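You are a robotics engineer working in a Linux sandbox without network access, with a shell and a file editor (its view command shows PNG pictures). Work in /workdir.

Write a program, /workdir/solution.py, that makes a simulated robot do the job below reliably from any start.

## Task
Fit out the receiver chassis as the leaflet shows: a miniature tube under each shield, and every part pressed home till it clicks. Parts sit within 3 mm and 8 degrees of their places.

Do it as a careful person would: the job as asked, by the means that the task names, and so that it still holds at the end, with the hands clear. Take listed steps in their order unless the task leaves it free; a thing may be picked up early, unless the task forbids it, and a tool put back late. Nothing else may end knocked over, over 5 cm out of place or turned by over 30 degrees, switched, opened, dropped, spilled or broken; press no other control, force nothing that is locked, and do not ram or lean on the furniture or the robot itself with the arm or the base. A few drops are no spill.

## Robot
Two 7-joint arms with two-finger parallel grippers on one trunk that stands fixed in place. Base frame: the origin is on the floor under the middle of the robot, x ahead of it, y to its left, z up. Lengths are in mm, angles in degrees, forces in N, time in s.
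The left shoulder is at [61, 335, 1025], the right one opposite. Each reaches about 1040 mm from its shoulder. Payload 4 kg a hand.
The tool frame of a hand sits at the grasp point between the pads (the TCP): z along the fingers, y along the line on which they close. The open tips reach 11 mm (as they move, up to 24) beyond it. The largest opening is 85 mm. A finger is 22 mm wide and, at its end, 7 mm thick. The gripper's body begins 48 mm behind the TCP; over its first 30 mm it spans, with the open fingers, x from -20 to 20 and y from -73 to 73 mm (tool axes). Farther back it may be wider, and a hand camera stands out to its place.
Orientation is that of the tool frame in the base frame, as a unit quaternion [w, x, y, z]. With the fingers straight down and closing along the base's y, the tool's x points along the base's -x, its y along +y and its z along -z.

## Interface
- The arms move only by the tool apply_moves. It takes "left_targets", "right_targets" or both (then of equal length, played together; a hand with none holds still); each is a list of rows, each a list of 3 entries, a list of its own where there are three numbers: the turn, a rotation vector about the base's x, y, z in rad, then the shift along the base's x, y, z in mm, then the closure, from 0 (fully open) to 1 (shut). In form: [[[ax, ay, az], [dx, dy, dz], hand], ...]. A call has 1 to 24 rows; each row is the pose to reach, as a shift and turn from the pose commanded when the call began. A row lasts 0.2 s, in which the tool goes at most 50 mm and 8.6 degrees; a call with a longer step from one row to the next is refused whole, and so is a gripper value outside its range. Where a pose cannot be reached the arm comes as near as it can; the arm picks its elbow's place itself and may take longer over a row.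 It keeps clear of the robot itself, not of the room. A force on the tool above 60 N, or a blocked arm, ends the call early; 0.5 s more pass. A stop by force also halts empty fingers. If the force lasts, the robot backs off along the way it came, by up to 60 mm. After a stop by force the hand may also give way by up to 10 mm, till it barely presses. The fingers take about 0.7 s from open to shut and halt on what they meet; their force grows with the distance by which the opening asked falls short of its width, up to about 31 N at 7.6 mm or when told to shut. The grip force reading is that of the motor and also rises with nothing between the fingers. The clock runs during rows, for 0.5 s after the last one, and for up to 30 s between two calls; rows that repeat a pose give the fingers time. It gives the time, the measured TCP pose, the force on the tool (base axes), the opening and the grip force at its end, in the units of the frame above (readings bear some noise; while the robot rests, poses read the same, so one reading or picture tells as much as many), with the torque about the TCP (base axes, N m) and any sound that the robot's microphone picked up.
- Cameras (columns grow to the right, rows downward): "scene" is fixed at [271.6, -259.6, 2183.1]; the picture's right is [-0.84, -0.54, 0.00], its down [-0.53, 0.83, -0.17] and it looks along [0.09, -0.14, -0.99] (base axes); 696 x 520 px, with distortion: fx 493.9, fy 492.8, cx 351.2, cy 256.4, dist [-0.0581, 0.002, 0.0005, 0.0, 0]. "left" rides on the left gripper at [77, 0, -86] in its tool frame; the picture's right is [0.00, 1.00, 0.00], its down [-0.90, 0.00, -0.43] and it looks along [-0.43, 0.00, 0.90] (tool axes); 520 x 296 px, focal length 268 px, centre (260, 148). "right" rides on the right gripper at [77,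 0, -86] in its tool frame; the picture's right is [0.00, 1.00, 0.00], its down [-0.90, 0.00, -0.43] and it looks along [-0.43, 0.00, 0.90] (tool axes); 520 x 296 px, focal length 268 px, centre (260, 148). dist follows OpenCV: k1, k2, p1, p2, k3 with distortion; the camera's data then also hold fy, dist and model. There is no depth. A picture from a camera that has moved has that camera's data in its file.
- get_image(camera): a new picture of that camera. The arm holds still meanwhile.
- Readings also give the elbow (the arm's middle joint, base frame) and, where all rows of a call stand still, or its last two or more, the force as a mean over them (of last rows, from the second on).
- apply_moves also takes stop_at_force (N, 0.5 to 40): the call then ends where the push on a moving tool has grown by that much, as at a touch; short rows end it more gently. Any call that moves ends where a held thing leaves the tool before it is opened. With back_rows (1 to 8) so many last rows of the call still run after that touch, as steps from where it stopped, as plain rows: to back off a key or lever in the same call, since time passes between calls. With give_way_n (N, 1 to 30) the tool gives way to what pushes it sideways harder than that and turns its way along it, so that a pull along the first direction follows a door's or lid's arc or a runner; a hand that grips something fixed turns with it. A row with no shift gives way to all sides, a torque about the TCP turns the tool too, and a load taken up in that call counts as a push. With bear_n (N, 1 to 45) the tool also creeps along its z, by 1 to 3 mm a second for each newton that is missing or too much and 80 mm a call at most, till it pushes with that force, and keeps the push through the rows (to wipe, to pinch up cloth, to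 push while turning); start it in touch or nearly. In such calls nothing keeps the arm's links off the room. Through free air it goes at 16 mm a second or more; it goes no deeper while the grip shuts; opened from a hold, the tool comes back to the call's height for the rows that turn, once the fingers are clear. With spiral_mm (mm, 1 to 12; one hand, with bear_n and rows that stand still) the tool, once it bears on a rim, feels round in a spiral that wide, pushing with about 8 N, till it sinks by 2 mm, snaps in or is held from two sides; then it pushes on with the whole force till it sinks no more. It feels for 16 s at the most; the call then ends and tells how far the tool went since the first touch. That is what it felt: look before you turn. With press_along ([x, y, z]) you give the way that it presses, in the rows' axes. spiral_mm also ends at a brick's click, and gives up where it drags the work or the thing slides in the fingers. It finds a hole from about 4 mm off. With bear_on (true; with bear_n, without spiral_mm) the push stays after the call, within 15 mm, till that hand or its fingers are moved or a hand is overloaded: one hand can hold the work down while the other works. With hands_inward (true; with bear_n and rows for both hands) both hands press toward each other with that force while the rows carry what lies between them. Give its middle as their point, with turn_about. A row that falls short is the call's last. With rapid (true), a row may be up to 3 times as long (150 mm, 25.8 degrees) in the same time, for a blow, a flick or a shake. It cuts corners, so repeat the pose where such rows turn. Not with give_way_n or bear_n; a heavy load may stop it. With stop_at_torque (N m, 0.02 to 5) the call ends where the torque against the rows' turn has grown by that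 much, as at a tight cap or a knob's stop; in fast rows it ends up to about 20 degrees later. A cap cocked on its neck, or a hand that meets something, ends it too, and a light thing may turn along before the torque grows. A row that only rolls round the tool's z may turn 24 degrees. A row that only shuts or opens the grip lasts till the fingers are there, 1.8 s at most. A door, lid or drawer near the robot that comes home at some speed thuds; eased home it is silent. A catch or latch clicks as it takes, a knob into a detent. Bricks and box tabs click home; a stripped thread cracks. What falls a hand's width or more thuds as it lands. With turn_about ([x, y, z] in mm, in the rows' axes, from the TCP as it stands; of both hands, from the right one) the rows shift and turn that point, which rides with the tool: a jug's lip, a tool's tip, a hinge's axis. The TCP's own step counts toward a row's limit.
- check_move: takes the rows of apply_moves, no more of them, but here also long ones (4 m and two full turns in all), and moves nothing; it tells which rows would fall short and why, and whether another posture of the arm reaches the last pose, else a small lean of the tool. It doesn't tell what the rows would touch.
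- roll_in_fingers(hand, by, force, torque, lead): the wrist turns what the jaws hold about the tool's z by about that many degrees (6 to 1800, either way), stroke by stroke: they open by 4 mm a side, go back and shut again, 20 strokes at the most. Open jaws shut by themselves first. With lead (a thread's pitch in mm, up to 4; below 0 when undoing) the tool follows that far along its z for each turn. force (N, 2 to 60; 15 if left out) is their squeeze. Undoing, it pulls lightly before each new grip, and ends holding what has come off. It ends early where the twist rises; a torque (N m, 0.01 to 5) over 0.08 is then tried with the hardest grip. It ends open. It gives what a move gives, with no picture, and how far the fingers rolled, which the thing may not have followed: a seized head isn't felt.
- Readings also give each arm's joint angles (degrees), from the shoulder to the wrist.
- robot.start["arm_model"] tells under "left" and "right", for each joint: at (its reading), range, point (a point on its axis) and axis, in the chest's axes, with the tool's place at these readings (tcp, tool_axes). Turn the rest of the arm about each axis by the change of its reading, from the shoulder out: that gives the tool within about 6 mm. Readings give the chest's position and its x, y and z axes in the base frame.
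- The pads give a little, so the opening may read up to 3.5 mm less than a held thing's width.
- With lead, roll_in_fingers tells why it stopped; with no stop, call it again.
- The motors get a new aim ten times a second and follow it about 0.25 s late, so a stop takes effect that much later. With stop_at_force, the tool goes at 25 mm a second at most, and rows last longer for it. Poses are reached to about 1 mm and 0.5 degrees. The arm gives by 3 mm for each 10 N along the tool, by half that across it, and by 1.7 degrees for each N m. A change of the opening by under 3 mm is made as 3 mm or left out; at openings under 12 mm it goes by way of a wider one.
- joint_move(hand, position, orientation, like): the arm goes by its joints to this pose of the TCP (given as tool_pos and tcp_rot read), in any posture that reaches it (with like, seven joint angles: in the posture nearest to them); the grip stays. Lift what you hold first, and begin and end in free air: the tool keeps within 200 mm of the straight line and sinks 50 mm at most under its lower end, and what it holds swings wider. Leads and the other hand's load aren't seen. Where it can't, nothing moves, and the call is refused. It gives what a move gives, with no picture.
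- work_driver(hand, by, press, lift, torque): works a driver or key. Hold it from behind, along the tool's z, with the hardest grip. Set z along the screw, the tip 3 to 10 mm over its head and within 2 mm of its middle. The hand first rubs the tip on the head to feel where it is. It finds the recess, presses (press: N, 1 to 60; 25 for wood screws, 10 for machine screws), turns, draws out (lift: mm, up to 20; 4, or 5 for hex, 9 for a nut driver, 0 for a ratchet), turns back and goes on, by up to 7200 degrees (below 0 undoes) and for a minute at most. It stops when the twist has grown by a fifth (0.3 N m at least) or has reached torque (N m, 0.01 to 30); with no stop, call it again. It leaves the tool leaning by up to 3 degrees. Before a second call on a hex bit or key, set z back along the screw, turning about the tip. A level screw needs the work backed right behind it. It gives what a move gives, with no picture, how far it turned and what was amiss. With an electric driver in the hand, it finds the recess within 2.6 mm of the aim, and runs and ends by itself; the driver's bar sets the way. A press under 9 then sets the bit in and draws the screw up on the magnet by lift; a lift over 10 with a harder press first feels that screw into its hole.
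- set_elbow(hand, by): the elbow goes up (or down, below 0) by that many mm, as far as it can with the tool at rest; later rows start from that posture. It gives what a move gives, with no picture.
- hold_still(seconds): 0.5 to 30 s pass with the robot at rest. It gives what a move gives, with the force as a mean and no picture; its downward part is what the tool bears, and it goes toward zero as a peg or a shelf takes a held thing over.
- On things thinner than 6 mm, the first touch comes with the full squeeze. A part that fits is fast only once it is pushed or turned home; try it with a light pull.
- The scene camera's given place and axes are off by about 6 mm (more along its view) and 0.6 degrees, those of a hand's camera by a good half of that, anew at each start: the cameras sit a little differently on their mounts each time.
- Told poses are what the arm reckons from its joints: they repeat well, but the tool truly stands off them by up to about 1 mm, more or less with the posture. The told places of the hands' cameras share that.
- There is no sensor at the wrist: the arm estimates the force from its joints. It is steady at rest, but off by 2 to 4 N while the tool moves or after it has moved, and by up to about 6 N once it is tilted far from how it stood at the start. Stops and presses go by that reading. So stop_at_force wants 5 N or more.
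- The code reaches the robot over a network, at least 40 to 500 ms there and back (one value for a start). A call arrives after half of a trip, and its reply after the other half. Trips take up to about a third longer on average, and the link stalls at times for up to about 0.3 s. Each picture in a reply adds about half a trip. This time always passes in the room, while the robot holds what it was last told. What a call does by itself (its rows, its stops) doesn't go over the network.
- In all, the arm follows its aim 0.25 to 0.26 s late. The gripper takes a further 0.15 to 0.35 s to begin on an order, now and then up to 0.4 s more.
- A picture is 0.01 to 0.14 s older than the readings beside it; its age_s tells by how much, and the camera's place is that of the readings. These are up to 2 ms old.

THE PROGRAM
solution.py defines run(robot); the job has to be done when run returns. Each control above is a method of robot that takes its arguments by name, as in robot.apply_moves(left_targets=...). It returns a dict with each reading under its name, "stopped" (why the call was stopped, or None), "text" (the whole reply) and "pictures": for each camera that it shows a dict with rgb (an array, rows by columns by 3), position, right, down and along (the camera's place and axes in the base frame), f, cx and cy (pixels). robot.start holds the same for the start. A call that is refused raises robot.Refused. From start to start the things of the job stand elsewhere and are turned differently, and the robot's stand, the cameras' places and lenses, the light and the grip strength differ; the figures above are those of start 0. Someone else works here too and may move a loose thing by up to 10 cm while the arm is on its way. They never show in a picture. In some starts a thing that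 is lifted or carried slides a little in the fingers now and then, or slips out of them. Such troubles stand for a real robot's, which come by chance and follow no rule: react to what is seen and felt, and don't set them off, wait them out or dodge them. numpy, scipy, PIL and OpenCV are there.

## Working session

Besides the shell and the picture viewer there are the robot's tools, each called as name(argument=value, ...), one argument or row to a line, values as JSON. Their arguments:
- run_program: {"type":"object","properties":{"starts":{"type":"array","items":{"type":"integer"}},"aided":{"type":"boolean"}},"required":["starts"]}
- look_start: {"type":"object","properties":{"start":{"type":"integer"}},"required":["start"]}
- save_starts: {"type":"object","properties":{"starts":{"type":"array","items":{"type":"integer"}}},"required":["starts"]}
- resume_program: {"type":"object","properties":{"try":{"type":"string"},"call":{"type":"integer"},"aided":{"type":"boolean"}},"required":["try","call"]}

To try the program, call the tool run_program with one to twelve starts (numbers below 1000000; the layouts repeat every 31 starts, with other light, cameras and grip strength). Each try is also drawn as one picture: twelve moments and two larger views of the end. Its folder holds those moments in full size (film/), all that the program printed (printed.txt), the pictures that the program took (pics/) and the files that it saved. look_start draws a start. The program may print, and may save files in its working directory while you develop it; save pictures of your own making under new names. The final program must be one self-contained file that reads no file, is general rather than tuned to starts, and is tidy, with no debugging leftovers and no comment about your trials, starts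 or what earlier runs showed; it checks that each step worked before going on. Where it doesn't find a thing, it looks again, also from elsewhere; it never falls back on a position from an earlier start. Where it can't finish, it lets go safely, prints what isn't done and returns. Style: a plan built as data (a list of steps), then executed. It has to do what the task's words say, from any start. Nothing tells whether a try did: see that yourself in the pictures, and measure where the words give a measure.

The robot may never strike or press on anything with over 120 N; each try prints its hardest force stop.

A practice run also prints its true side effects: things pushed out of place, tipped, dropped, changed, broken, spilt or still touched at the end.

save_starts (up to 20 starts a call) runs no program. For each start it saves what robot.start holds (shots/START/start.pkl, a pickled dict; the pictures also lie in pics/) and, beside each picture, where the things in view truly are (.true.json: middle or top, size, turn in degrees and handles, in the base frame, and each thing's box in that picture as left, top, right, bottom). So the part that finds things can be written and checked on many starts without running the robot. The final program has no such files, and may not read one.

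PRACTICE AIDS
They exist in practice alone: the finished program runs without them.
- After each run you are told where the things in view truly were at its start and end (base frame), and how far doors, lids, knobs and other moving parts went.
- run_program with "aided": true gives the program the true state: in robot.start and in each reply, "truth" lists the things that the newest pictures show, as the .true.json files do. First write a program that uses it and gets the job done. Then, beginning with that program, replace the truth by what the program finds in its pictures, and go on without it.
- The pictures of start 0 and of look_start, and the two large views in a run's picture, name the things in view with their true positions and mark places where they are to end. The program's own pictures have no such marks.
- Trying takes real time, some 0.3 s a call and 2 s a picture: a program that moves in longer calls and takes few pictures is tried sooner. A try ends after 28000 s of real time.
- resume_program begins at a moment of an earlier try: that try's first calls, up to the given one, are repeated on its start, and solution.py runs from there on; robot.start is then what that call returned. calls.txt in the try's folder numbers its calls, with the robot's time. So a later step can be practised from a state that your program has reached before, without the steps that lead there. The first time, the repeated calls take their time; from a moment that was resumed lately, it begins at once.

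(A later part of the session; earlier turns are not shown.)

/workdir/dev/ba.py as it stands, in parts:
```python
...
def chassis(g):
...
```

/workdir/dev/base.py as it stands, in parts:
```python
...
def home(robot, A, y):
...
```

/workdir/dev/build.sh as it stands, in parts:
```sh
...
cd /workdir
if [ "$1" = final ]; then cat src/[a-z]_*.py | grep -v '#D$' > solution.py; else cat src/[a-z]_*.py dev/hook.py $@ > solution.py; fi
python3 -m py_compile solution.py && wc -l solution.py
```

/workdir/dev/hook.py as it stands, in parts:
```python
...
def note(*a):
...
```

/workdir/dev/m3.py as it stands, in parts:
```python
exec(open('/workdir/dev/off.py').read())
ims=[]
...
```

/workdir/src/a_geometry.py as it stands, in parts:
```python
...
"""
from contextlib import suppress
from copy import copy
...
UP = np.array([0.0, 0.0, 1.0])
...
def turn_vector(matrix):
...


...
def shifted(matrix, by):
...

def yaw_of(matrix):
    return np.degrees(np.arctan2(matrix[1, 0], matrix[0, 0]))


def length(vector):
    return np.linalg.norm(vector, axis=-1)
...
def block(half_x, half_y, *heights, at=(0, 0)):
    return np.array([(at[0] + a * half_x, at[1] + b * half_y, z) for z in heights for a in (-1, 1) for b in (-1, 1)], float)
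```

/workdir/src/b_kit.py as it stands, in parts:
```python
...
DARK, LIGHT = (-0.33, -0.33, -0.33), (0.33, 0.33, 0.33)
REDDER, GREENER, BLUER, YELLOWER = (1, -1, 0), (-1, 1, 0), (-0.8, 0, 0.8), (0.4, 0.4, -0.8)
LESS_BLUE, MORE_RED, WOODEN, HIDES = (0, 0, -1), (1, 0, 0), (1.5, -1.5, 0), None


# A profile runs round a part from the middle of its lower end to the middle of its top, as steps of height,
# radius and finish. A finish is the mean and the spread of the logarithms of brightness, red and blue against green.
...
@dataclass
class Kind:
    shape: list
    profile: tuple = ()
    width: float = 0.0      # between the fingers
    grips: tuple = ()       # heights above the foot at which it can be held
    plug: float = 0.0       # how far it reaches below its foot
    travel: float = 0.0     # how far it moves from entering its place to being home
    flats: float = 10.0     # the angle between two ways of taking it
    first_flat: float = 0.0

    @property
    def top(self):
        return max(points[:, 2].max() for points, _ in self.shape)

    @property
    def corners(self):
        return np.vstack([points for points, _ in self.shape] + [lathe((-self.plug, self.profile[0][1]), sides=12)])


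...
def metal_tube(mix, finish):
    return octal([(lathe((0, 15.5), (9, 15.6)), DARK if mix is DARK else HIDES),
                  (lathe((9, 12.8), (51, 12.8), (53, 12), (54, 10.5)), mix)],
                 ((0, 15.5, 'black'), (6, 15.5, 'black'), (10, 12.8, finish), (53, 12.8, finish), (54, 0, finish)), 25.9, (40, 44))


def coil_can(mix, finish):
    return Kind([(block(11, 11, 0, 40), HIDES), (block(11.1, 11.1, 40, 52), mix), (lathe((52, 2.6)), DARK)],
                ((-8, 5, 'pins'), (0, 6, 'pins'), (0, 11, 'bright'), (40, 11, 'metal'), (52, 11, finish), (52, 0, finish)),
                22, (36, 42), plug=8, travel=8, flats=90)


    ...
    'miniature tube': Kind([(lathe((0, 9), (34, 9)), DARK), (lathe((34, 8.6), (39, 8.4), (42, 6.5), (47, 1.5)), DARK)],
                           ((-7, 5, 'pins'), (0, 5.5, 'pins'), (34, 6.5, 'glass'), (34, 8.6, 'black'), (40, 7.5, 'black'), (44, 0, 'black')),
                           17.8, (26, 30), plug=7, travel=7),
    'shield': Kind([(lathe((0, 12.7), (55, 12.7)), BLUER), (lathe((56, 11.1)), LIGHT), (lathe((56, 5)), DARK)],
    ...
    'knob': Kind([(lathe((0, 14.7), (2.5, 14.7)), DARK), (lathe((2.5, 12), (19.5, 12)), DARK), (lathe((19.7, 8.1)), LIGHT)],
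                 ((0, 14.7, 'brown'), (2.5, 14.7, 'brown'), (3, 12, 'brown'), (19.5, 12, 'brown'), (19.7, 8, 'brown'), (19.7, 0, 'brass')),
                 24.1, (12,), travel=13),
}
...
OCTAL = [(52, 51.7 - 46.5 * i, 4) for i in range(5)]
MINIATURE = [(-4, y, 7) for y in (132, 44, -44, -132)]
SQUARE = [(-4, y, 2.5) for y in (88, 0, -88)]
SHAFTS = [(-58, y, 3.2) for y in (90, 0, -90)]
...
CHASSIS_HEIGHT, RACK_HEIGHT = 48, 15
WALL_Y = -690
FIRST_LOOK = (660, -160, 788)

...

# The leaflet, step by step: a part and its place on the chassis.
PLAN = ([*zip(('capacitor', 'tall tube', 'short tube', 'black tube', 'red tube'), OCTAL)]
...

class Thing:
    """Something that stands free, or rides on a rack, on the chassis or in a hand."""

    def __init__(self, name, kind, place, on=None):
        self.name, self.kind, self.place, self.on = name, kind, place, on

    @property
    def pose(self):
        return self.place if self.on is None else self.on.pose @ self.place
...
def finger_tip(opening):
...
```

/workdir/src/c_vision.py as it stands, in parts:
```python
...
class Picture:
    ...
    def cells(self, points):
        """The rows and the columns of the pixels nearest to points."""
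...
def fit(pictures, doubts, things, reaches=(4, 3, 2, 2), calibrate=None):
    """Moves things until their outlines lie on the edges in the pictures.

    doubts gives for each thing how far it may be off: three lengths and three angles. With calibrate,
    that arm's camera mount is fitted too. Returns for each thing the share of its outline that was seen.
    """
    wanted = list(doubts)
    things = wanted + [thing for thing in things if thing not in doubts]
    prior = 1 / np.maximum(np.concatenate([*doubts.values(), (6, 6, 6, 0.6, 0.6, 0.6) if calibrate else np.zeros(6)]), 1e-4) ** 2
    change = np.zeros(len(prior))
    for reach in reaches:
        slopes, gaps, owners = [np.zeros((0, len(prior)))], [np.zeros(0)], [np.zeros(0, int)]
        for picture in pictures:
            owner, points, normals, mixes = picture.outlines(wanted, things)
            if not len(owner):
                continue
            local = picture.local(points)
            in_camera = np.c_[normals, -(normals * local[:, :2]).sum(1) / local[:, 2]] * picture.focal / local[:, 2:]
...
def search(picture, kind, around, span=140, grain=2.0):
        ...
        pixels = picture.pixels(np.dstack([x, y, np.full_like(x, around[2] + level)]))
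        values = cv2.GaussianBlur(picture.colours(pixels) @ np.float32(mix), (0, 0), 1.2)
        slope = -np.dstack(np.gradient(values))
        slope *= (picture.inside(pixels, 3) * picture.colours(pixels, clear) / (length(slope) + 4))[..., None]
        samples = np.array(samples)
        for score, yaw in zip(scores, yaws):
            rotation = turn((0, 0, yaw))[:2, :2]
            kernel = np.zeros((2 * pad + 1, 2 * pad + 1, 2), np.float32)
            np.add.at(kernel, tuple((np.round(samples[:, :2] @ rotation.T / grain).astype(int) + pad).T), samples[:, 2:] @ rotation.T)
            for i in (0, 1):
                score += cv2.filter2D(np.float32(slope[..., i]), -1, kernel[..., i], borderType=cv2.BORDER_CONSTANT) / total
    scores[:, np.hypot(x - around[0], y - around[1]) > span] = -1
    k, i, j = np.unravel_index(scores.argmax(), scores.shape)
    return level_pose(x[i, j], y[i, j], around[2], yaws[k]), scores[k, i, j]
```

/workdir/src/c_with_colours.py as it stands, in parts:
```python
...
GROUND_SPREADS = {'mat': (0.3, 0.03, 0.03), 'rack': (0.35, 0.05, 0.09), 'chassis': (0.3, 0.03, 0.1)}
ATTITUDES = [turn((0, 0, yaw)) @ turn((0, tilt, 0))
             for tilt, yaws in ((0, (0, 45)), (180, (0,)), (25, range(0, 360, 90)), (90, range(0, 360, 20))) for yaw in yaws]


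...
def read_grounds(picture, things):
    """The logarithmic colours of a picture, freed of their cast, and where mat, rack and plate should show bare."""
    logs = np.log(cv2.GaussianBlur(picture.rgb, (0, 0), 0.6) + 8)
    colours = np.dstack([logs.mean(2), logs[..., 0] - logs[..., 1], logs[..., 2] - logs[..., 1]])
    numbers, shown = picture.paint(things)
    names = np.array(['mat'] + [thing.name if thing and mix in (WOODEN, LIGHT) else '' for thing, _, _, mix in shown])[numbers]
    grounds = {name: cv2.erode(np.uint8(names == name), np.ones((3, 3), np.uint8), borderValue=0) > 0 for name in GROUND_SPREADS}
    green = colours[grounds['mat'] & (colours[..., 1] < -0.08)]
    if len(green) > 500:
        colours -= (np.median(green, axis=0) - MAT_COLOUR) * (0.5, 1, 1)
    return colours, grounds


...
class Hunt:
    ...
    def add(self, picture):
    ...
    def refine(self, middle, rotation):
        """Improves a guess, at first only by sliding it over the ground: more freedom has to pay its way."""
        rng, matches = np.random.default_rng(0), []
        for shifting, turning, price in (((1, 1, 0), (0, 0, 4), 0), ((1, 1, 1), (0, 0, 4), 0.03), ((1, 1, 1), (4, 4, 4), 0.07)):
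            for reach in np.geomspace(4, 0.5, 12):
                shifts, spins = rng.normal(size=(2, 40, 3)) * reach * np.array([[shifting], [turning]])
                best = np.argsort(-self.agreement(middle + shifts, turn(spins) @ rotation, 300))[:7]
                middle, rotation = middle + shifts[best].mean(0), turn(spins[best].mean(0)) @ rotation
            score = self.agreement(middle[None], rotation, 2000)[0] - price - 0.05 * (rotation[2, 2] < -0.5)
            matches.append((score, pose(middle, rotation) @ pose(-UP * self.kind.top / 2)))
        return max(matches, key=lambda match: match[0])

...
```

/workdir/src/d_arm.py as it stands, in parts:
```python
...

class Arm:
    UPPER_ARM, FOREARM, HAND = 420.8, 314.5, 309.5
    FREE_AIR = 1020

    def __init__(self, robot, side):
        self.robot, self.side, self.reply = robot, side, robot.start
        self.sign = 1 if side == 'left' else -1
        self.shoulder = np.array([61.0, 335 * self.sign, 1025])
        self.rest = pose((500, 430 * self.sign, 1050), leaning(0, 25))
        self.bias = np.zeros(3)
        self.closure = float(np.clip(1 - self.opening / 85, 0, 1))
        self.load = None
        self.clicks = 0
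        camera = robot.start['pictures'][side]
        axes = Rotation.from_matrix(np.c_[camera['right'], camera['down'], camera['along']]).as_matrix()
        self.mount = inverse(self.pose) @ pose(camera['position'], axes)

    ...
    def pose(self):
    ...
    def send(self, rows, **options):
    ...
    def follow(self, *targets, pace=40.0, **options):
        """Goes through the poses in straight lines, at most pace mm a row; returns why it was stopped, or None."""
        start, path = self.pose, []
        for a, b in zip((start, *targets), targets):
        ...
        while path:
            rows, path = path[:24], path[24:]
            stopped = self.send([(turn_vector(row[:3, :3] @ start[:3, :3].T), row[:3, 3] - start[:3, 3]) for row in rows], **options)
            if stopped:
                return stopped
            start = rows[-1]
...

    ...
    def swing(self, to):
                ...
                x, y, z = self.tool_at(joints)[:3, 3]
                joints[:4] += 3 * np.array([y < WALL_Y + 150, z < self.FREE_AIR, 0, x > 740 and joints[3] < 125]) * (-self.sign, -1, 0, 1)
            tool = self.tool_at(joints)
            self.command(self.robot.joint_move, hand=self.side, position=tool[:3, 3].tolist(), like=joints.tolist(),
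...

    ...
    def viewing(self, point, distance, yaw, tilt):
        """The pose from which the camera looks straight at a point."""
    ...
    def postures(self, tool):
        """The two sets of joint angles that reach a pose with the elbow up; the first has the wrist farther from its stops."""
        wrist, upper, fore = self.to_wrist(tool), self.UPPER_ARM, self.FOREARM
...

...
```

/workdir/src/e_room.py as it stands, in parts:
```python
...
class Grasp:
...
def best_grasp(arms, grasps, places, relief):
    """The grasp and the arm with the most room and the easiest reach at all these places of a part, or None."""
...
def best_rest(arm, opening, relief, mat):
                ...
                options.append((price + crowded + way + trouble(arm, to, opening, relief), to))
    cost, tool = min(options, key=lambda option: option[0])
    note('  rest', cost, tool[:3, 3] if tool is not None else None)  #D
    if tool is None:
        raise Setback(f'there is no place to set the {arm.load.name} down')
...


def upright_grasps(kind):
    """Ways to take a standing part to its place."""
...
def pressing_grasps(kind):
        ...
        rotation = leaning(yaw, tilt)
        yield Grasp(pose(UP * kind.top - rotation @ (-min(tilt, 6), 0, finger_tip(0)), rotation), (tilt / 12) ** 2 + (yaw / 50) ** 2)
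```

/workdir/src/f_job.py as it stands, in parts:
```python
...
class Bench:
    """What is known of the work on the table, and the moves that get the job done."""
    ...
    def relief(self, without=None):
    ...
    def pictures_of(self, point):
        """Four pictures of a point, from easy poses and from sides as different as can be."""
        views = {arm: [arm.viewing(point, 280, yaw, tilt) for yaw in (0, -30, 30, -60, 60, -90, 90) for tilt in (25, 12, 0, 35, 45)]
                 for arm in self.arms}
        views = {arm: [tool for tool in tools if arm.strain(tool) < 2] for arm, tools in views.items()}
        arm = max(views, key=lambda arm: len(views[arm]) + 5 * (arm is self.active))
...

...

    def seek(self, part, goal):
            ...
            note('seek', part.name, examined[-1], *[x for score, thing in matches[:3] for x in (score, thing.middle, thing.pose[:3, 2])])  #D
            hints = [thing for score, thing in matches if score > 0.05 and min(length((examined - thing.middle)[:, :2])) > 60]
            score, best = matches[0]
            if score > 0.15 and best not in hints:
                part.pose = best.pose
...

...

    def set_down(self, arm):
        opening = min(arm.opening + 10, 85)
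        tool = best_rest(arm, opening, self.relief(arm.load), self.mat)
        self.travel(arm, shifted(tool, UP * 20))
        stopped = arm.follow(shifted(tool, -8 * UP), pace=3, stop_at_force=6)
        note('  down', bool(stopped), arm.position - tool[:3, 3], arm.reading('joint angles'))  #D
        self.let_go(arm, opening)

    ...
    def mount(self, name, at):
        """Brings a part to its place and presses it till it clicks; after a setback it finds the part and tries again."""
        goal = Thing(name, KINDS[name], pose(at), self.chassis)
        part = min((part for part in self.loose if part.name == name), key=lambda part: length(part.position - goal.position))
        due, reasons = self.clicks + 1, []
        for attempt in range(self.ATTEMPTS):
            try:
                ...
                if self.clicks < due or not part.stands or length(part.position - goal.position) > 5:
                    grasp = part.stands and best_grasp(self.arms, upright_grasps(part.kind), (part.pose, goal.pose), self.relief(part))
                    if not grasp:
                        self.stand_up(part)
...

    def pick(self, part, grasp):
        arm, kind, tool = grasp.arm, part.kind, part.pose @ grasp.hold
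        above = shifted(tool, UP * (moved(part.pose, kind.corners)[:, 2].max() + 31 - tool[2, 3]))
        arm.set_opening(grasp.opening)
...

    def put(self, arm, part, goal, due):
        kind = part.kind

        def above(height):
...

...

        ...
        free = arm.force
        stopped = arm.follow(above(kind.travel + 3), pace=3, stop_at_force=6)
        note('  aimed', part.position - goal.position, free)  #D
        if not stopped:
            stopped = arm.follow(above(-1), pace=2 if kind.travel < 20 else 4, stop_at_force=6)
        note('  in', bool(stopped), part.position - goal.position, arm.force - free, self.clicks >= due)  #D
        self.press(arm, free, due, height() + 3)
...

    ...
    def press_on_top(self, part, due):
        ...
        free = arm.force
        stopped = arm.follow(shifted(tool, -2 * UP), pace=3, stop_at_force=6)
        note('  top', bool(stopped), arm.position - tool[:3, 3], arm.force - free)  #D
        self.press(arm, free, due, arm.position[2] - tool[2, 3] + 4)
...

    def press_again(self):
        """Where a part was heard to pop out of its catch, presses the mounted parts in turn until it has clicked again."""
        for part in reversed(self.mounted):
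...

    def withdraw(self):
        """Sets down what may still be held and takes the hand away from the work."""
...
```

```bash
cd /workdir && cp -r src dev/src_before_tidy && python3 - <<'EOF'
def edit(p,*pairs):
    s=open(p).read()
    for a,b in pairs:
        assert s.count(a)==1,(p,a,s.count(a))
        s=s.replace(a,b)
    open(p,'w').write(s)
YAW='''def yaw_of(matrix):
    return np.degrees(np.arctan2(matrix[1, 0], matrix[0, 0]))


'''
edit('src/a_geometry.py',(YAW,''),
('''    return np.array([(at[0] + a * half_x, at[1] + b * half_y, z) for z in heights for a in (-1, 1) for b in (-1, 1)], float)''',
'''    """Corners of a box, or of a flat rectangle."""
    return np.array([(at[0] + a * half_x, at[1] + b * half_y, z) for z, a, b in product(heights, (-1, 1), (-1, 1))], float)'''))
open('dev/hook.py','a').write(YAW); open('dev/off.py','a').write(YAW)
edit('src/b_kit.py',
('''HIDES = (0, 0, -1), (1, 0, 0), (1.5, -1.5, 0), None


''','''HIDES = (0, 0, -1), (1, 0, 0), (1.5, -1.5, 0), None

'''),
('''(53, 12.8, finish), (54, 0, finish)), 25.9, (40, 44))''','''(53, 12.8, finish), (54, 0, finish)),
                 25.9, (40, 44))'''),
('''(0, 11, 'bright'), (40, 11, 'metal'), (52, 11, finish), (52, 0, finish)),''','''(0, 11, 'bright'), (40, 11, 'metal'),
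                 (52, 11, finish), (52, 0, finish)),'''),
('''(34, 8.6, 'black'), (40, 7.5, 'black'), (44, 0, 'black')),''','''(34, 8.6, 'black'),
                            (40, 7.5, 'black'), (44, 0, 'black')),'''),
('''(19.5, 12, 'brown'), (19.7, 8, 'brown'), (19.7, 0, 'brass')),''','''(19.5, 12, 'brown'),
                  (19.7, 8, 'brown'), (19.7, 0, 'brass')),'''),
('''class Kind:
    shape: list''','''class Kind:
    """The build of a thing, in a frame whose origin is the middle of its foot."""
    shape: list'''),
('''WALL_Y = -690
FIRST_LOOK = (660, -160, 788)''','''WALL_Y = -690                   # the wall at the right end of the table
FIRST_LOOK = (660, -160, 788)   # where the search for the chassis begins'''))
edit('src/c_vision.py',
('''    prior = 1 / np.maximum(np.concatenate([*doubts.values(), (6, 6, 6, 0.6, 0.6, 0.6) if calibrate else np.zeros(6)]), 1e-4) ** 2
''','''    mount_doubt = (6, 6, 6, 0.6, 0.6, 0.6) if calibrate else np.zeros(6)
    prior = 1 / np.maximum(np.concatenate([*doubts.values(), mount_doubt]), 1e-4) ** 2
'''),
('''            np.add.at(kernel, tuple((np.round(samples[:, :2] @ rotation.T / grain).astype(int) + pad).T), samples[:, 2:] @ rotation.T)
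            for i in (0, 1):
                score += cv2.filter2D(np.float32(slope[..., i]), -1, kernel[..., i], borderType=cv2.BORDER_CONSTANT) / total
''','''            cells = np.round(samples[:, :2] @ rotation.T / grain).astype(int) + pad
            np.add.at(kernel, tuple(cells.T), samples[:, 2:] @ rotation.T / total)
            for i in (0, 1):
                score += cv2.filter2D(np.float32(slope[..., i]), -1, kernel[..., i], borderType=cv2.BORDER_CONSTANT)
'''))
edit('src/c_with_colours.py',
('''             for tilt, yaws in ((0, (0, 45)), (180, (0,)), (25, range(0, 360, 90)), (90, range(0, 360, 20))) for yaw in yaws]''',
'''             for tilt, yaws in ((0, (0, 45)), (180, (0,)), (25, range(0, 360, 90)), (90, range(0, 360, 20)))
             for yaw in yaws]'''),
('''    names = np.array(['mat'] + [thing.name if thing and mix in (WOODEN, LIGHT) else '' for thing, _, _, mix in shown])[numbers]
    grounds = {name: cv2.erode(np.uint8(names == name), np.ones((3, 3), np.uint8), borderValue=0) > 0 for name in GROUND_SPREADS}
''','''    names = np.array(['mat'] + [thing.name if thing and mix in (WOODEN, LIGHT) else '' for thing, _, _, mix in shown])
    grounds = {name: cv2.erode(np.uint8(names == name)[numbers], np.ones((3, 3), np.uint8), borderValue=0) > 0
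               for name in GROUND_SPREADS}
'''),
('''        rng, matches = np.random.default_rng(0), []
        for shifting, turning, price in (((1, 1, 0), (0, 0, 4), 0), ((1, 1, 1), (0, 0, 4), 0.03), ((1, 1, 1), (4, 4, 4), 0.07)):
''','''        rng, matches = np.random.default_rng(0), []
        freedoms = (((1, 1, 0), (0, 0, 4), 0), ((1, 1, 1), (0, 0, 4), 0.03), ((1, 1, 1), (4, 4, 4), 0.07))
        for shifting, turning, price in freedoms:
'''))
edit('src/d_arm.py',
('''class Arm:
''','''class Arm:
    """One arm with its camera, the part that it holds and the clicks heard during its moves."""
'''),
('''        self.bias = np.zeros(3)
''','''        self.bias = np.zeros(3)     # makes its readings agree with those of the other arm
'''),
('''            stopped = self.send([(turn_vector(row[:3, :3] @ start[:3, :3].T), row[:3, 3] - start[:3, 3]) for row in rows], **options)
''','''            steps = [(turn_vector(row[:3, :3] @ start[:3, :3].T), row[:3, 3] - start[:3, 3]) for row in rows]
            stopped = self.send(steps, **options)
'''),
('''                joints[:4] += 3 * np.array([y < WALL_Y + 150, z < self.FREE_AIR, 0, x > 740 and joints[3] < 125]) * (-self.sign, -1, 0, 1)
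''','''                at_wall, low, far = y < WALL_Y + 150, z < self.FREE_AIR, x > 740 and joints[3] < 125
                joints[:4] += (-3 * self.sign * at_wall, -3 * low, 0, 3 * far)
'''),
('''"""The two sets of joint angles that reach a pose with the elbow up; the first has the wrist farther from its stops."""''',
'''"""The two sets of joint angles that reach a pose with the elbow up; the one with the easier wrist first."""'''))
edit('src/e_room.py',
('''    cost, tool = min(options, key=lambda option: option[0])
    note('  rest', cost, tool[:3, 3] if tool is not None else None)  #D
''','''    _, tool = min(options, key=lambda option: option[0])
    note('  rest', _, tool[:3, 3] if tool is not None else None)  #D
'''),
('''        yield Grasp(pose(UP * kind.top - rotation @ (-min(tilt, 6), 0, finger_tip(0)), rotation), (tilt / 12) ** 2 + (yaw / 50) ** 2)
''','''        hold = pose(UP * kind.top - rotation @ (-min(tilt, 6), 0, finger_tip(0)), rotation)
        yield Grasp(hold, (tilt / 12) ** 2 + (yaw / 50) ** 2)
'''))
edit('src/f_job.py',
('''        views = {arm: [arm.viewing(point, 280, yaw, tilt) for yaw in (0, -30, 30, -60, 60, -90, 90) for tilt in (25, 12, 0, 35, 45)]
                 for arm in self.arms}
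''','''        sides = list(product((0, -30, 30, -60, 60, -90, 90), (25, 12, 0, 35, 45)))
        views = {arm: [arm.viewing(point, 280, yaw, tilt) for yaw, tilt in sides] for arm in self.arms}
'''),
('''            hints = [thing for score, thing in matches if score > 0.05 and min(length((examined - thing.middle)[:, :2])) > 60]
''','''            hints = [thing for score, thing in matches
                     if score > 0.05 and min(length((examined - thing.middle)[:, :2])) > 60]
'''),
('''        part = min((part for part in self.loose if part.name == name), key=lambda part: length(part.position - goal.position))
''','''        part = min((part for part in self.loose if part.name == name),
                   key=lambda part: length(part.position - goal.position))
'''),
('''                    grasp = part.stands and best_grasp(self.arms, upright_grasps(part.kind), (part.pose, goal.pose), self.relief(part))
''','''                    grasps = upright_grasps(part.kind) if part.stands else ()
                    grasp = best_grasp(self.arms, grasps, (part.pose, goal.pose), self.relief(part))
'''),
('''"""Where a part was heard to pop out of its catch, presses the mounted parts in turn until it has clicked again."""''',
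'''"""If a part was heard to pop out of its catch, presses the mounted parts in turn till it clicks again."""'''),
('''    def set_down(self, arm):
        opening''','''    def set_down(self, arm):
        """Lowers the load onto free ground till it touches, and lets go."""
        opening'''),
('''        stopped = arm.follow(shifted(tool, -8 * UP), pace=3, stop_at_force=6)
        note('  down', bool(stopped), ''','''        arm.follow(shifted(tool, -8 * UP), pace=3, stop_at_force=6)
        note('  down', '''),
('''        stopped = arm.follow(shifted(tool, -2 * UP), pace=3, stop_at_force=6)
        note('  top', bool(stopped), ''','''        arm.follow(shifted(tool, -2 * UP), pace=3, stop_at_force=6)
        note('  top', '''),
('''        stopped = arm.follow(above(kind.travel + 3), pace=3, stop_at_force=6)
        note('  aimed', part.position - goal.position, free)  #D
        if not stopped:
            stopped = arm.follow(above(-1), pace=2 if kind.travel < 20 else 4, stop_at_force=6)
        note('  in', bool(stopped), ''','''        touched = arm.follow(above(kind.travel + 3), pace=3, stop_at_force=6)
        note('  aimed', part.position - goal.position, free)  #D
        if not touched:
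            arm.follow(above(-1), pace=2 if kind.travel < 20 else 4, stop_at_force=6)
        note('  in', '''),
('''    def pick(self, part, grasp):
''','''    def pick(self, part, grasp):
        """Comes down on a part, grips it, checks its width and lifts it out."""
'''),
('''    def put(self, arm, part, goal, due):
''','''    def put(self, arm, part, goal, due):
        """Carries a part over its place, looks again, lowers it till it touches and presses it in."""
'''),
('''        """Brings a part to its place and presses it till it clicks; after a setback it finds the part and tries again."""
''','''        """Brings a part to its place and presses it till it clicks; after a setback it finds the part and tries again.

        due is the count of clicks at which the part is home.
        """
'''))
EOF
dev/build.sh final; sed -n '/^# -* the job/,$p' solution.py
```

```text
1288 solution.py
# ---------------------------------------------------------------- the job

class Bench:
    """What is known of the work on the table, and the moves that get the job done."""
    ATTEMPTS = 10

    def __init__(self, robot):
        self.arms = [Arm(robot, 'right'), Arm(robot, 'left')]
        self.active = self.arms[0]
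        self.chassis = Thing('chassis', CHASSIS, pose(FIRST_LOOK))
        self.fixtures = [self.chassis]
        self.things = [self.chassis, Thing('transformer', TRANSFORMER, pose(TRANSFORMER_AT), self.chassis)]
        self.loose, self.mounted = [], []
        self.mat = None

    @property
    def table(self):
        return self.chassis.position[2] - CHASSIS_HEIGHT

    @property
    def clicks(self):
        return sum(arm.clicks for arm in self.arms)

    def relief(self, without=None):
        return Relief([thing for thing in self.things if thing is not without], self.table)

    # ------------------------------------------------------------ moving about

    def use(self, arm):
        """Sends the other arm to rest."""
        if self.active is not arm:
            self.travel(self.active, self.active.rest)
        self.active = arm

    def travel(self, arm, to):
        """Goes to a pose above everything in the way; where the posture has to change much, it does so high up."""
        relief, points = self.relief(arm.load), hand_points(max(arm.opening, 85 * (1 - arm.closure)))
        if arm.load:
            points = np.vstack([points, moved(arm.load.place, arm.load.kind.corners)])
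        if not arm.glides_to(to):
            arm.follow(*relief.route(arm.pose, arm.drawn_in(), points))
            arm.swing(to)
        arm.move(*relief.route(arm.pose, to, points))

    def free_hand(self):
        """Sets down what the hand holds, or lets go of what it may be touching, and lifts it clear."""
        arm = self.active
        if arm.load:
            self.set_down(arm)
        else:
            arm.grip(arm.opening + 8)
        arm.move(shifted(arm.pose, UP * max(self.table + 170 - arm.position[2], 0)))
        arm.set_opening(85)

    # ------------------------------------------------------------ finding the work

    def survey(self):
        """Finds the chassis and the racks, and calibrates each hand's camera on the way."""
        for arm in self.arms:
            arm.set_opening(85)
            arm.move(pose((480, np.clip(arm.position[1], -450, 450), max(arm.position[2], 1050)), arm.pose[:3, :3]))
            arm.swing(arm.rest)
        pictures = [self.find(self.active, self.chassis, 400)]
        for arm in self.arms:
            self.use(arm)
            pictures += self.calibrate(arm)
            beside = self.chassis.pose @ pose((10, 260 * arm.sign, RACK_HEIGHT - CHASSIS_HEIGHT))
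            rack = Thing('rack', RACKS[arm.side], beside)
            parts = [Thing(name, KINDS[name], pose(slot), rack) for name, slot in zip(PACKING[arm.side], SLOTS)]
            self.fixtures.append(rack)
            self.things += [rack, *parts]
            self.loose += parts
            pictures.append(self.find(arm, rack, 310))
        self.mat = Mat(pictures, self.things, self.table)

    def find(self, arm, fixture, distance):
        """Looks for the chassis or a rack, also from other places; returns the picture that showed it."""
        believed = fixture.pose
        for offset in ((0, 0, 0), (0, -120, 0), (0, 120, 0), (60, 0, 0), (-80, 0, 0)):
            self.travel(arm, arm.viewing(fixture.position + offset, distance, 0, 25))
            picture = arm.look()
            for rise in (0, -15, 15):
                fixture.pose, score = search(picture, fixture.kind, believed[:3, 3] + offset + UP * rise)
                seen, = fit([picture], {fixture: (10, 10, 10, 0, 0, 5)}, self.things, (6, 4, 3, 2))
                if score > 0.3 and seen > 0.55:
                    return picture
            fixture.pose = believed
        raise Setback(f'the {fixture.name} is nowhere to be seen')

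    def calibrate(self, arm):
        """Fits the camera's mount to views of the chassis from several sides, then to the open fingers."""
        first = arm is self.arms[0]
        views = (((0, 0), 40, 25), ((0, 0), 10, 8), ((0, 0), 0, 42), ((0, -100), -35, 25)) if first else (
            ((10, 150), 15, 25), ((10, 100), -20, 42), ((0, 40), -55, 25), ((0, 100), -25, 10))
        told, known, free = arm.mount, self.chassis.pose, {self.chassis: (10, 10, 10, 0, 0, 3)}
        for distance, enough in ((270, 0.9), (285, 0.8), (260, 0.6)):
            arm.mount, self.chassis.pose, pictures = told, known, []
            for at, yaw, tilt in views:
                arm.move(arm.viewing(moved(known, (*at, 0)), distance, yaw, tilt))
                pictures.append(arm.look())
            seen, = fit(pictures, free, self.things, (14, 10, 6, 4, 3, 2, 2), calibrate=arm)
            blend = copy(pictures[-1])
            blend.rgb, blend.tool = np.mean([picture.rgb for picture in pictures], axis=0), inverse(arm.mount)
            blend.load = pads = Thing('pads', open_pads(arm.opening), blend.tool)
            shown, = fit([blend], {pads: (3, 3, 3, 0, 0, 2)}, [], (7, 5, 3, 2, 2))
            if shown > 0.5:
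                arm.mount = inverse(pads.pose)
            if seen > enough and shown > 2 * (enough - 0.6):
                fit(pictures, free, self.things)
                if not first:
                    arm.bias = known[:3, 3] - self.chassis.position
                    self.chassis.pose = shifted(self.chassis.pose, arm.bias)
                return pictures
        raise Setback(f'the {arm.side} camera does not show the chassis clearly')

    def confirm(self, arm, picture, fixture):
        """Trims the pose of the chassis or a rack to a close picture, or looks for it anew."""
        seen, = fit([picture], {fixture: (3.5, 3.5, 1.5, 0, 0, 0.4)}, self.things, (12, 6, 4, 3, 2))
        if seen < 0.4:
            self.find(arm, fixture, 340)
            raise Setback(f'the {fixture.name} was not where it had been')

    # ------------------------------------------------------------ finding a part again

    def pictures_of(self, point):
        """Four pictures of a point, from easy poses and from sides as different as can be."""
        sides = list(product((0, -30, 30, -60, 60, -90, 90), (25, 12, 0, 35, 45)))
        views = {arm: [arm.viewing(point, 280, yaw, tilt) for yaw, tilt in sides] for arm in self.arms}
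        views = {arm: [tool for tool in tools if arm.strain(tool) < 2] for arm, tools in views.items()}
        arm = max(views, key=lambda arm: len(views[arm]) + 5 * (arm is self.active))
        self.use(arm)
        arm.set_opening(85)
        pictures = []
        for _ in range(min(4, len(views[arm]))):
            def novelty(tool):
                return min((length((tool @ arm.mount)[:3, 3] - picture.eye) for picture in pictures), default=0)

            self.travel(arm, max(views[arm], key=novelty))
            pictures.append(arm.look())
        return pictures

    def seek(self, part, goal):
        """Looks for a part where it was last known, then wherever the pictures hint at it, then all over the table."""
        ground = Relief([Thing('top', Kind([(fixture.kind.shape[0][0] * (0.97, 0.97, 1), HIDES)]), fixture.pose)
                         for fixture in self.fixtures], self.table)
        hunt, point, examined = Hunt(part, self.things, self.mat, ground), part.middle, []
        likely = [part.pose] * int(part.on is not None) + [shifted(goal.pose, UP * height) for height in (0, 3, 6)]
        elsewhere = sorted(box_points((600, 780), (-460, 140), (0, 0), 200), key=lambda spot: abs(spot[1] - point[1]))
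        part.on, part.place = None, pose()
        for _ in range(8):
            examined.append(np.r_[point[:2], ground.heights(point) + 20])
            for picture in self.pictures_of(examined[-1]):
                hunt.add(picture)
            matches = hunt.matches(box_points((490, 930), (-680, 400), (0, 0), 6), likely)
            hints = [thing for score, thing in matches
                     if score > 0.05 and min(length((examined - thing.middle)[:, :2])) > 60]
            score, best = matches[0]
            if score > 0.15 and best not in hints:
                part.pose = best.pose
                return
            point = hints[0].middle if hints else elsewhere.pop(0)
        part.pose = pose(examined[0])
        raise Setback(f'the {part.name} is nowhere to be seen')

    def stand_up(self, part):
        """Moves a part that has fallen or is hemmed in to free ground, upright if the hold allows it."""
        grasp = best_grasp(self.arms, chain(side_grasps(part), end_grasps(part)), [part.pose], self.relief(part))
        if not grasp:
            raise Setback(f'there is no room to take the {part.name}')
        self.use(grasp.arm)
        self.pick(part, grasp)
        self.set_down(grasp.arm)

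    def set_down(self, arm):
        """Lowers the load onto free ground till it touches, and lets go."""
        opening = min(arm.opening + 10, 85)
        tool = best_rest(arm, opening, self.relief(arm.load), self.mat)
        self.travel(arm, shifted(tool, UP * 20))
        arm.follow(shifted(tool, -8 * UP), pace=3, stop_at_force=6)
        self.let_go(arm, opening)

    # ------------------------------------------------------------ one part

    def mount(self, name, at):
        """Brings a part to its place and presses it till it clicks; after a setback it finds the part and tries again.

        due is the count of clicks at which the part is home.
        """
        goal = Thing(name, KINDS[name], pose(at), self.chassis)
        part = min((part for part in self.loose if part.name == name),
                   key=lambda part: length(part.position - goal.position))
        due, reasons = self.clicks + 1, []
        for attempt in range(self.ATTEMPTS):
            try:
                if attempt:
                    self.free_hand()
                    self.seek(part, goal)
                if self.clicks < due or not part.stands or length(part.position - goal.position) > 5:
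                    grasps = upright_grasps(part.kind) if part.stands else ()
                    grasp = best_grasp(self.arms, grasps, (part.pose, goal.pose), self.relief(part))
                    if not grasp:
                        self.stand_up(part)
                        continue
                    self.take(part, grasp)
                    due = self.clicks + 1
                    self.put(grasp.arm, part, goal, due)
                    self.let_go(grasp.arm, grasp.opening)
                part.on, part.place = self.chassis, goal.place
                if self.clicks < due:
                    self.press_on_top(part, due)
                self.loose.remove(part)
                self.mounted.append(part)
                return
            except Setback as setback:
                reasons.append(str(setback))
                if reasons.count(reasons[-1]) > 3:
                    raise
        raise Setback(f'the {name} could not be brought to its place')

    def take(self, part, grasp):
        """Looks at a standing part from close by and picks it up."""
        arm, kind = grasp.arm, part.kind
        self.use(arm)
        arm.set_opening(grasp.opening + 20)
        self.travel(arm, shifted(part.pose @ grasp.hold, UP * (kind.top - kind.grips[0] + 50)))
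        picture = arm.look()
        if part.on:
            self.confirm(arm, picture, part.on)
        seen, = fit([picture], {part: (2, 2, 0, 0, 0, 0)}, self.things, (4, 3, 2) if part.on else (8, 5, 3, 2))
        if seen < 0.25:
            raise Setback(f'the {part.name} is not where it was')
        self.pick(part, grasp)

    def pick(self, part, grasp):
        """Comes down on a part, grips it, checks its width and lifts it out."""
        arm, kind, tool = grasp.arm, part.kind, part.pose @ grasp.hold
        above = shifted(tool, UP * (moved(part.pose, kind.corners)[:, 2].max() + 31 - tool[2, 3]))
        arm.set_opening(grasp.opening)
        if length(arm.position - above[:3, 3]) < 60 and part.stands:
            arm.move(above, pace=20)
        else:
            self.travel(arm, above)
        arm.move(tool, pace=5, stop_at_force=8)
        arm.grip(0)
        if not -2.5 < arm.opening - grasp.width < (2.5 if part.stands else 7):
            raise Setback(f'the fingers did not close on the {part.name}')
        part.attach(arm)
        part.place[1, 3] -= moved(part.place, UP * (kind.top - kind.plug) / 2)[1]
        arm.load = part
        arm.move(shifted(arm.pose, UP * (min(kind.travel, 20) + 6)), pace=6)

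    def put(self, arm, part, goal, due):
        """Carries a part over its place, looks again, lowers it till it touches and presses it in."""
        kind = part.kind

        def above(height):
            return shifted(goal.pose @ inverse(part.place), UP * height)

        def height():
            return part.position[2] - goal.position[2]

        self.travel(arm, above(kind.travel + 20))
        picture = arm.look()
        self.confirm(arm, picture, self.chassis)
        arm.move(above(kind.travel + 11), pace=5)
        free = arm.force
        touched = arm.follow(above(kind.travel + 3), pace=3, stop_at_force=6)
        if not touched:
            arm.follow(above(-1), pace=2 if kind.travel < 20 else 4, stop_at_force=6)
        self.press(arm, free, due, height() + 3)
        if self.clicks < due and height() > 4:
            raise Setback(f'the {part.name} does not go in')

    def press(self, arm, free, due, depth):
        """Pushes down, by depth at most, until it clicks; then eases off. The arm tends to spring outward under load."""
        start, pushed, trim = arm.position, np.zeros(3), np.zeros(3)
        outward = unit((start - arm.shoulder) * (1, 1, 0))
        for _ in range(16):
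            load, gone = arm.force - free, arm.position - start
            if self.clicks >= due or load[2] > 26 or -gone[2] > depth:
                break
            trim += (0.1 * load - 0.4 * gone) * (1, 1, 0)
            aim = trim + UP * (pushed[2] - 3) - 0.33 * outward * (gone[2] - pushed[2] + 2)
            stopped, pushed = arm.nudge(aim - pushed), aim
            if stopped:
                return
        arm.nudge(arm.position - start - pushed + UP / 2, rows=3)

    def let_go(self, arm, opening):
        arm.unload()
        arm.grip(opening)
        arm.move(shifted(arm.pose, UP * 35), pace=12)

    def press_on_top(self, part, due):
        """Presses a part that stands in its place home with the shut fingertips."""
        grasp = best_grasp([self.active], pressing_grasps(part.kind), [part.pose], self.relief(part))
        if not grasp:
            raise Setback(f'there is no room to press the {part.name}')
        arm, tool = grasp.arm, part.pose @ grasp.hold
        self.travel(arm, shifted(tool, UP * 35))
        arm.grip(0)
        arm.move(shifted(tool, UP * 14), pace=8)
        free = arm.force
        arm.follow(shifted(tool, -2 * UP), pace=3, stop_at_force=6)
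        self.press(arm, free, due, arm.position[2] - tool[2, 3] + 4)
        arm.move(shifted(arm.pose, UP * 25), pace=12)
        if self.clicks < due:
            raise Setback(f'the {part.name} does not click')

    def press_again(self):
        """If a part was heard to pop out of its catch, presses the mounted parts in turn till it clicks again."""
        for part in reversed(self.mounted):
            if self.clicks < len(self.mounted):
                with suppress(Setback):
                    self.press_on_top(part, self.clicks + 1)
        if self.clicks < len(self.mounted):
            raise Setback('a part has come loose and does not click again')

    def withdraw(self):
        """Sets down what may still be held and takes the hand away from the work."""
        for _ in range(3):
            with suppress(Setback):
                self.free_hand()
                self.travel(self.active, self.active.rest)
                return
        print(f'The {self.active.side} hand could not be brought to rest.')


def run(robot):
    bench = Bench(robot)
    try:
        bench.survey()
        for name, at in PLAN:
            bench.mount(name, at)
        bench.press_again()
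    except Setback as setback:
        print(f'Stopped: {setback}. Not mounted: {", ".join(name for name, _ in PLAN[len(bench.mounted):]) or "none"}.')
    bench.withdraw()
```

```bash
cd /workdir && python3 - <<'EOF'
p='src/f_job.py'; s=open(p).read()
i=s.index('def run(robot):')
s=s[:i]+'''# ---------------------------------------------------------------- the plan

@dataclass
class Step:
    aim: str
    action: Callable
    arguments: tuple = ()


PLAN = [Step('find the chassis and the racks', Bench.survey),
        *(Step(f'mount the {name}', Bench.mount, (name, at)) for name, at in LEAFLET),
        Step('make sure that every part holds', Bench.press_again)]


def run(robot):
    bench = Bench(robot)
    for number, step in enumerate(PLAN):
        try:
            step.action(bench, *step.arguments)
        except Setback as setback:
            print(f'Stopped: {setback}. Not done: {", ".join(left.aim for left in PLAN[number:])}.')
            break
    bench.withdraw()
'''
open(p,'w').write(s)
p='src/b_kit.py'; s=open(p).read()
a=s.index('# The leaflet, step by step'); b=s.index('class Thing:')
s=s[:a]+'''# The leaflet, in its order: each part with its place on the chassis.
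LEAFLET = [*zip(('capacitor', 'tall tube', 'short tube', 'black tube', 'red tube'), OCTAL),
           *(('miniature tube', at) for at in MINIATURE),
           *(('shield', (x, y, 0)) for x, y, _ in MINIATURE),
           *zip(('red can', 'yellow can', 'green can'), SQUARE),
           *(('knob', at) for at in SHAFTS)]


'''+s[b:]
open(p,'w').write(s)
p='src/a_geometry.py'; s=open(p).read()
s=s.replace('from contextlib import suppress','from collections.abc import Callable\nfrom contextlib import suppress')
open(p,'w').write(s)
EOF
dev/build.sh final; cat dev/e10.py; export OMP_NUM_THREADS=1; python3 -c "
import solution as s
print([(x.aim,x.arguments) for x in s.PLAN])"; cp solution.py dev/final_v1.py
```

```text
1302 solution.py
# deliberate drops on the way, recovered by the program itself; goes on after a part is given up
_put = Bench.put
_plan = dict(drop=False)
def _dropping(self, arm, part, goal, due):
    if not _plan['drop']: return _put(self, arm, part, goal, due)
    _plan['drop'] = False; rng = _plan['rng']; kind = part.kind
    to = shifted(goal.pose @ inverse(part.place), UP * (kind.travel + 20))
    points = np.vstack([hand_points(arm.opening), moved(part.place, kind.corners)])
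    a, b, _ = self.relief(part).route(arm.pose, to, points)
    f = rng.uniform(0, 0.9)
    def at(f): return pose(a[:3, 3] + f * (b[:3, 3] - a[:3, 3]), turn(f * turn_vector(b[:3, :3] @ a[:3, :3].T)) @ a[:3, :3])
    arm.move(a, at(f))
    arm.set_opening(kind.width + 8); arm.load = None
    arm.move(at(min(1, f + 0.3)), pace=rng.uniform(10, 40)); part.attach(None)
    raise Setback('DROPPED')
Bench.put = _dropping
def run(robot):
    bench = Bench(robot); bench.survey(); out = []
    seed = int(abs(robot.start['left_tool_pos'][0] * 10 + robot.start['right_tool_pos'][1] * 70)); _plan['rng'] = np.random.default_rng(seed)
    for i, (name, at) in enumerate(PLAN):
        _plan['drop'] = dropped = (i + seed) % EVERY == 0
        try:
            bench.mount(name, at)
            if dropped: out.append(name[:5] + '+')
        except Setback as setback:
            out.append(name[:5] + ' FAIL ' + str(setback)[:40]); note('FAIL', name, setback)
            try: bench.free_hand()
            except Setback as s: note('FAIL2', s); break
            for p in list(bench.loose):
                if p.name == name and p.on is None: bench.loose.remove(p)
    bench.withdraw(); print(' '.join(out), bench.clicks)
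EVERY = 3
[('find the chassis and the racks', ()), ('mount the capacitor', ('capacitor', (52, 51.7, 4))), ('mount the tall tube', ('tall tube', (52, 5.200000000000003, 4))), ('mount the short tube', ('short tube', (52, -41.3, 4))), ('mount the black tube', ('black tube', (52, -87.8, 4))), ('mount the red tube', ('red tube', (52, -134.3, 4))), ('mount the miniature tube', ('miniature tube', (-4, 132, 7))), ('mount the miniature tube', ('miniature tube', (-4, 44, 7))), ('mount the miniature tube', ('miniature tube', (-4, -44, 7))), ('mount the miniature tube', ('miniature tube', (-4, -132, 7))), ('mount the shield', ('shield', (-4, 132, 0))), ('mount the shield', ('shield', (-4, 44, 0))), ('mount the shield', ('shield', (-4, -44, 0))), ('mount the shield', ('shield', (-4, -132, 0))), ('mount the red can', ('red can', (-4, 88, 2.5))), ('mount the yellow can', ('yellow can', (-4, 0, 2.5))), ('mount the green can', ('green can', (-4, -88, 2.5))), ('mount the knob', ('knob', (-58, 90, 3.2))), ('mount the knob', ('knob', (-58, 0, 3.2))), ('mount the knob', ('knob', (-58, -90, 3.2))), ('make sure that every part holds', ())]
```

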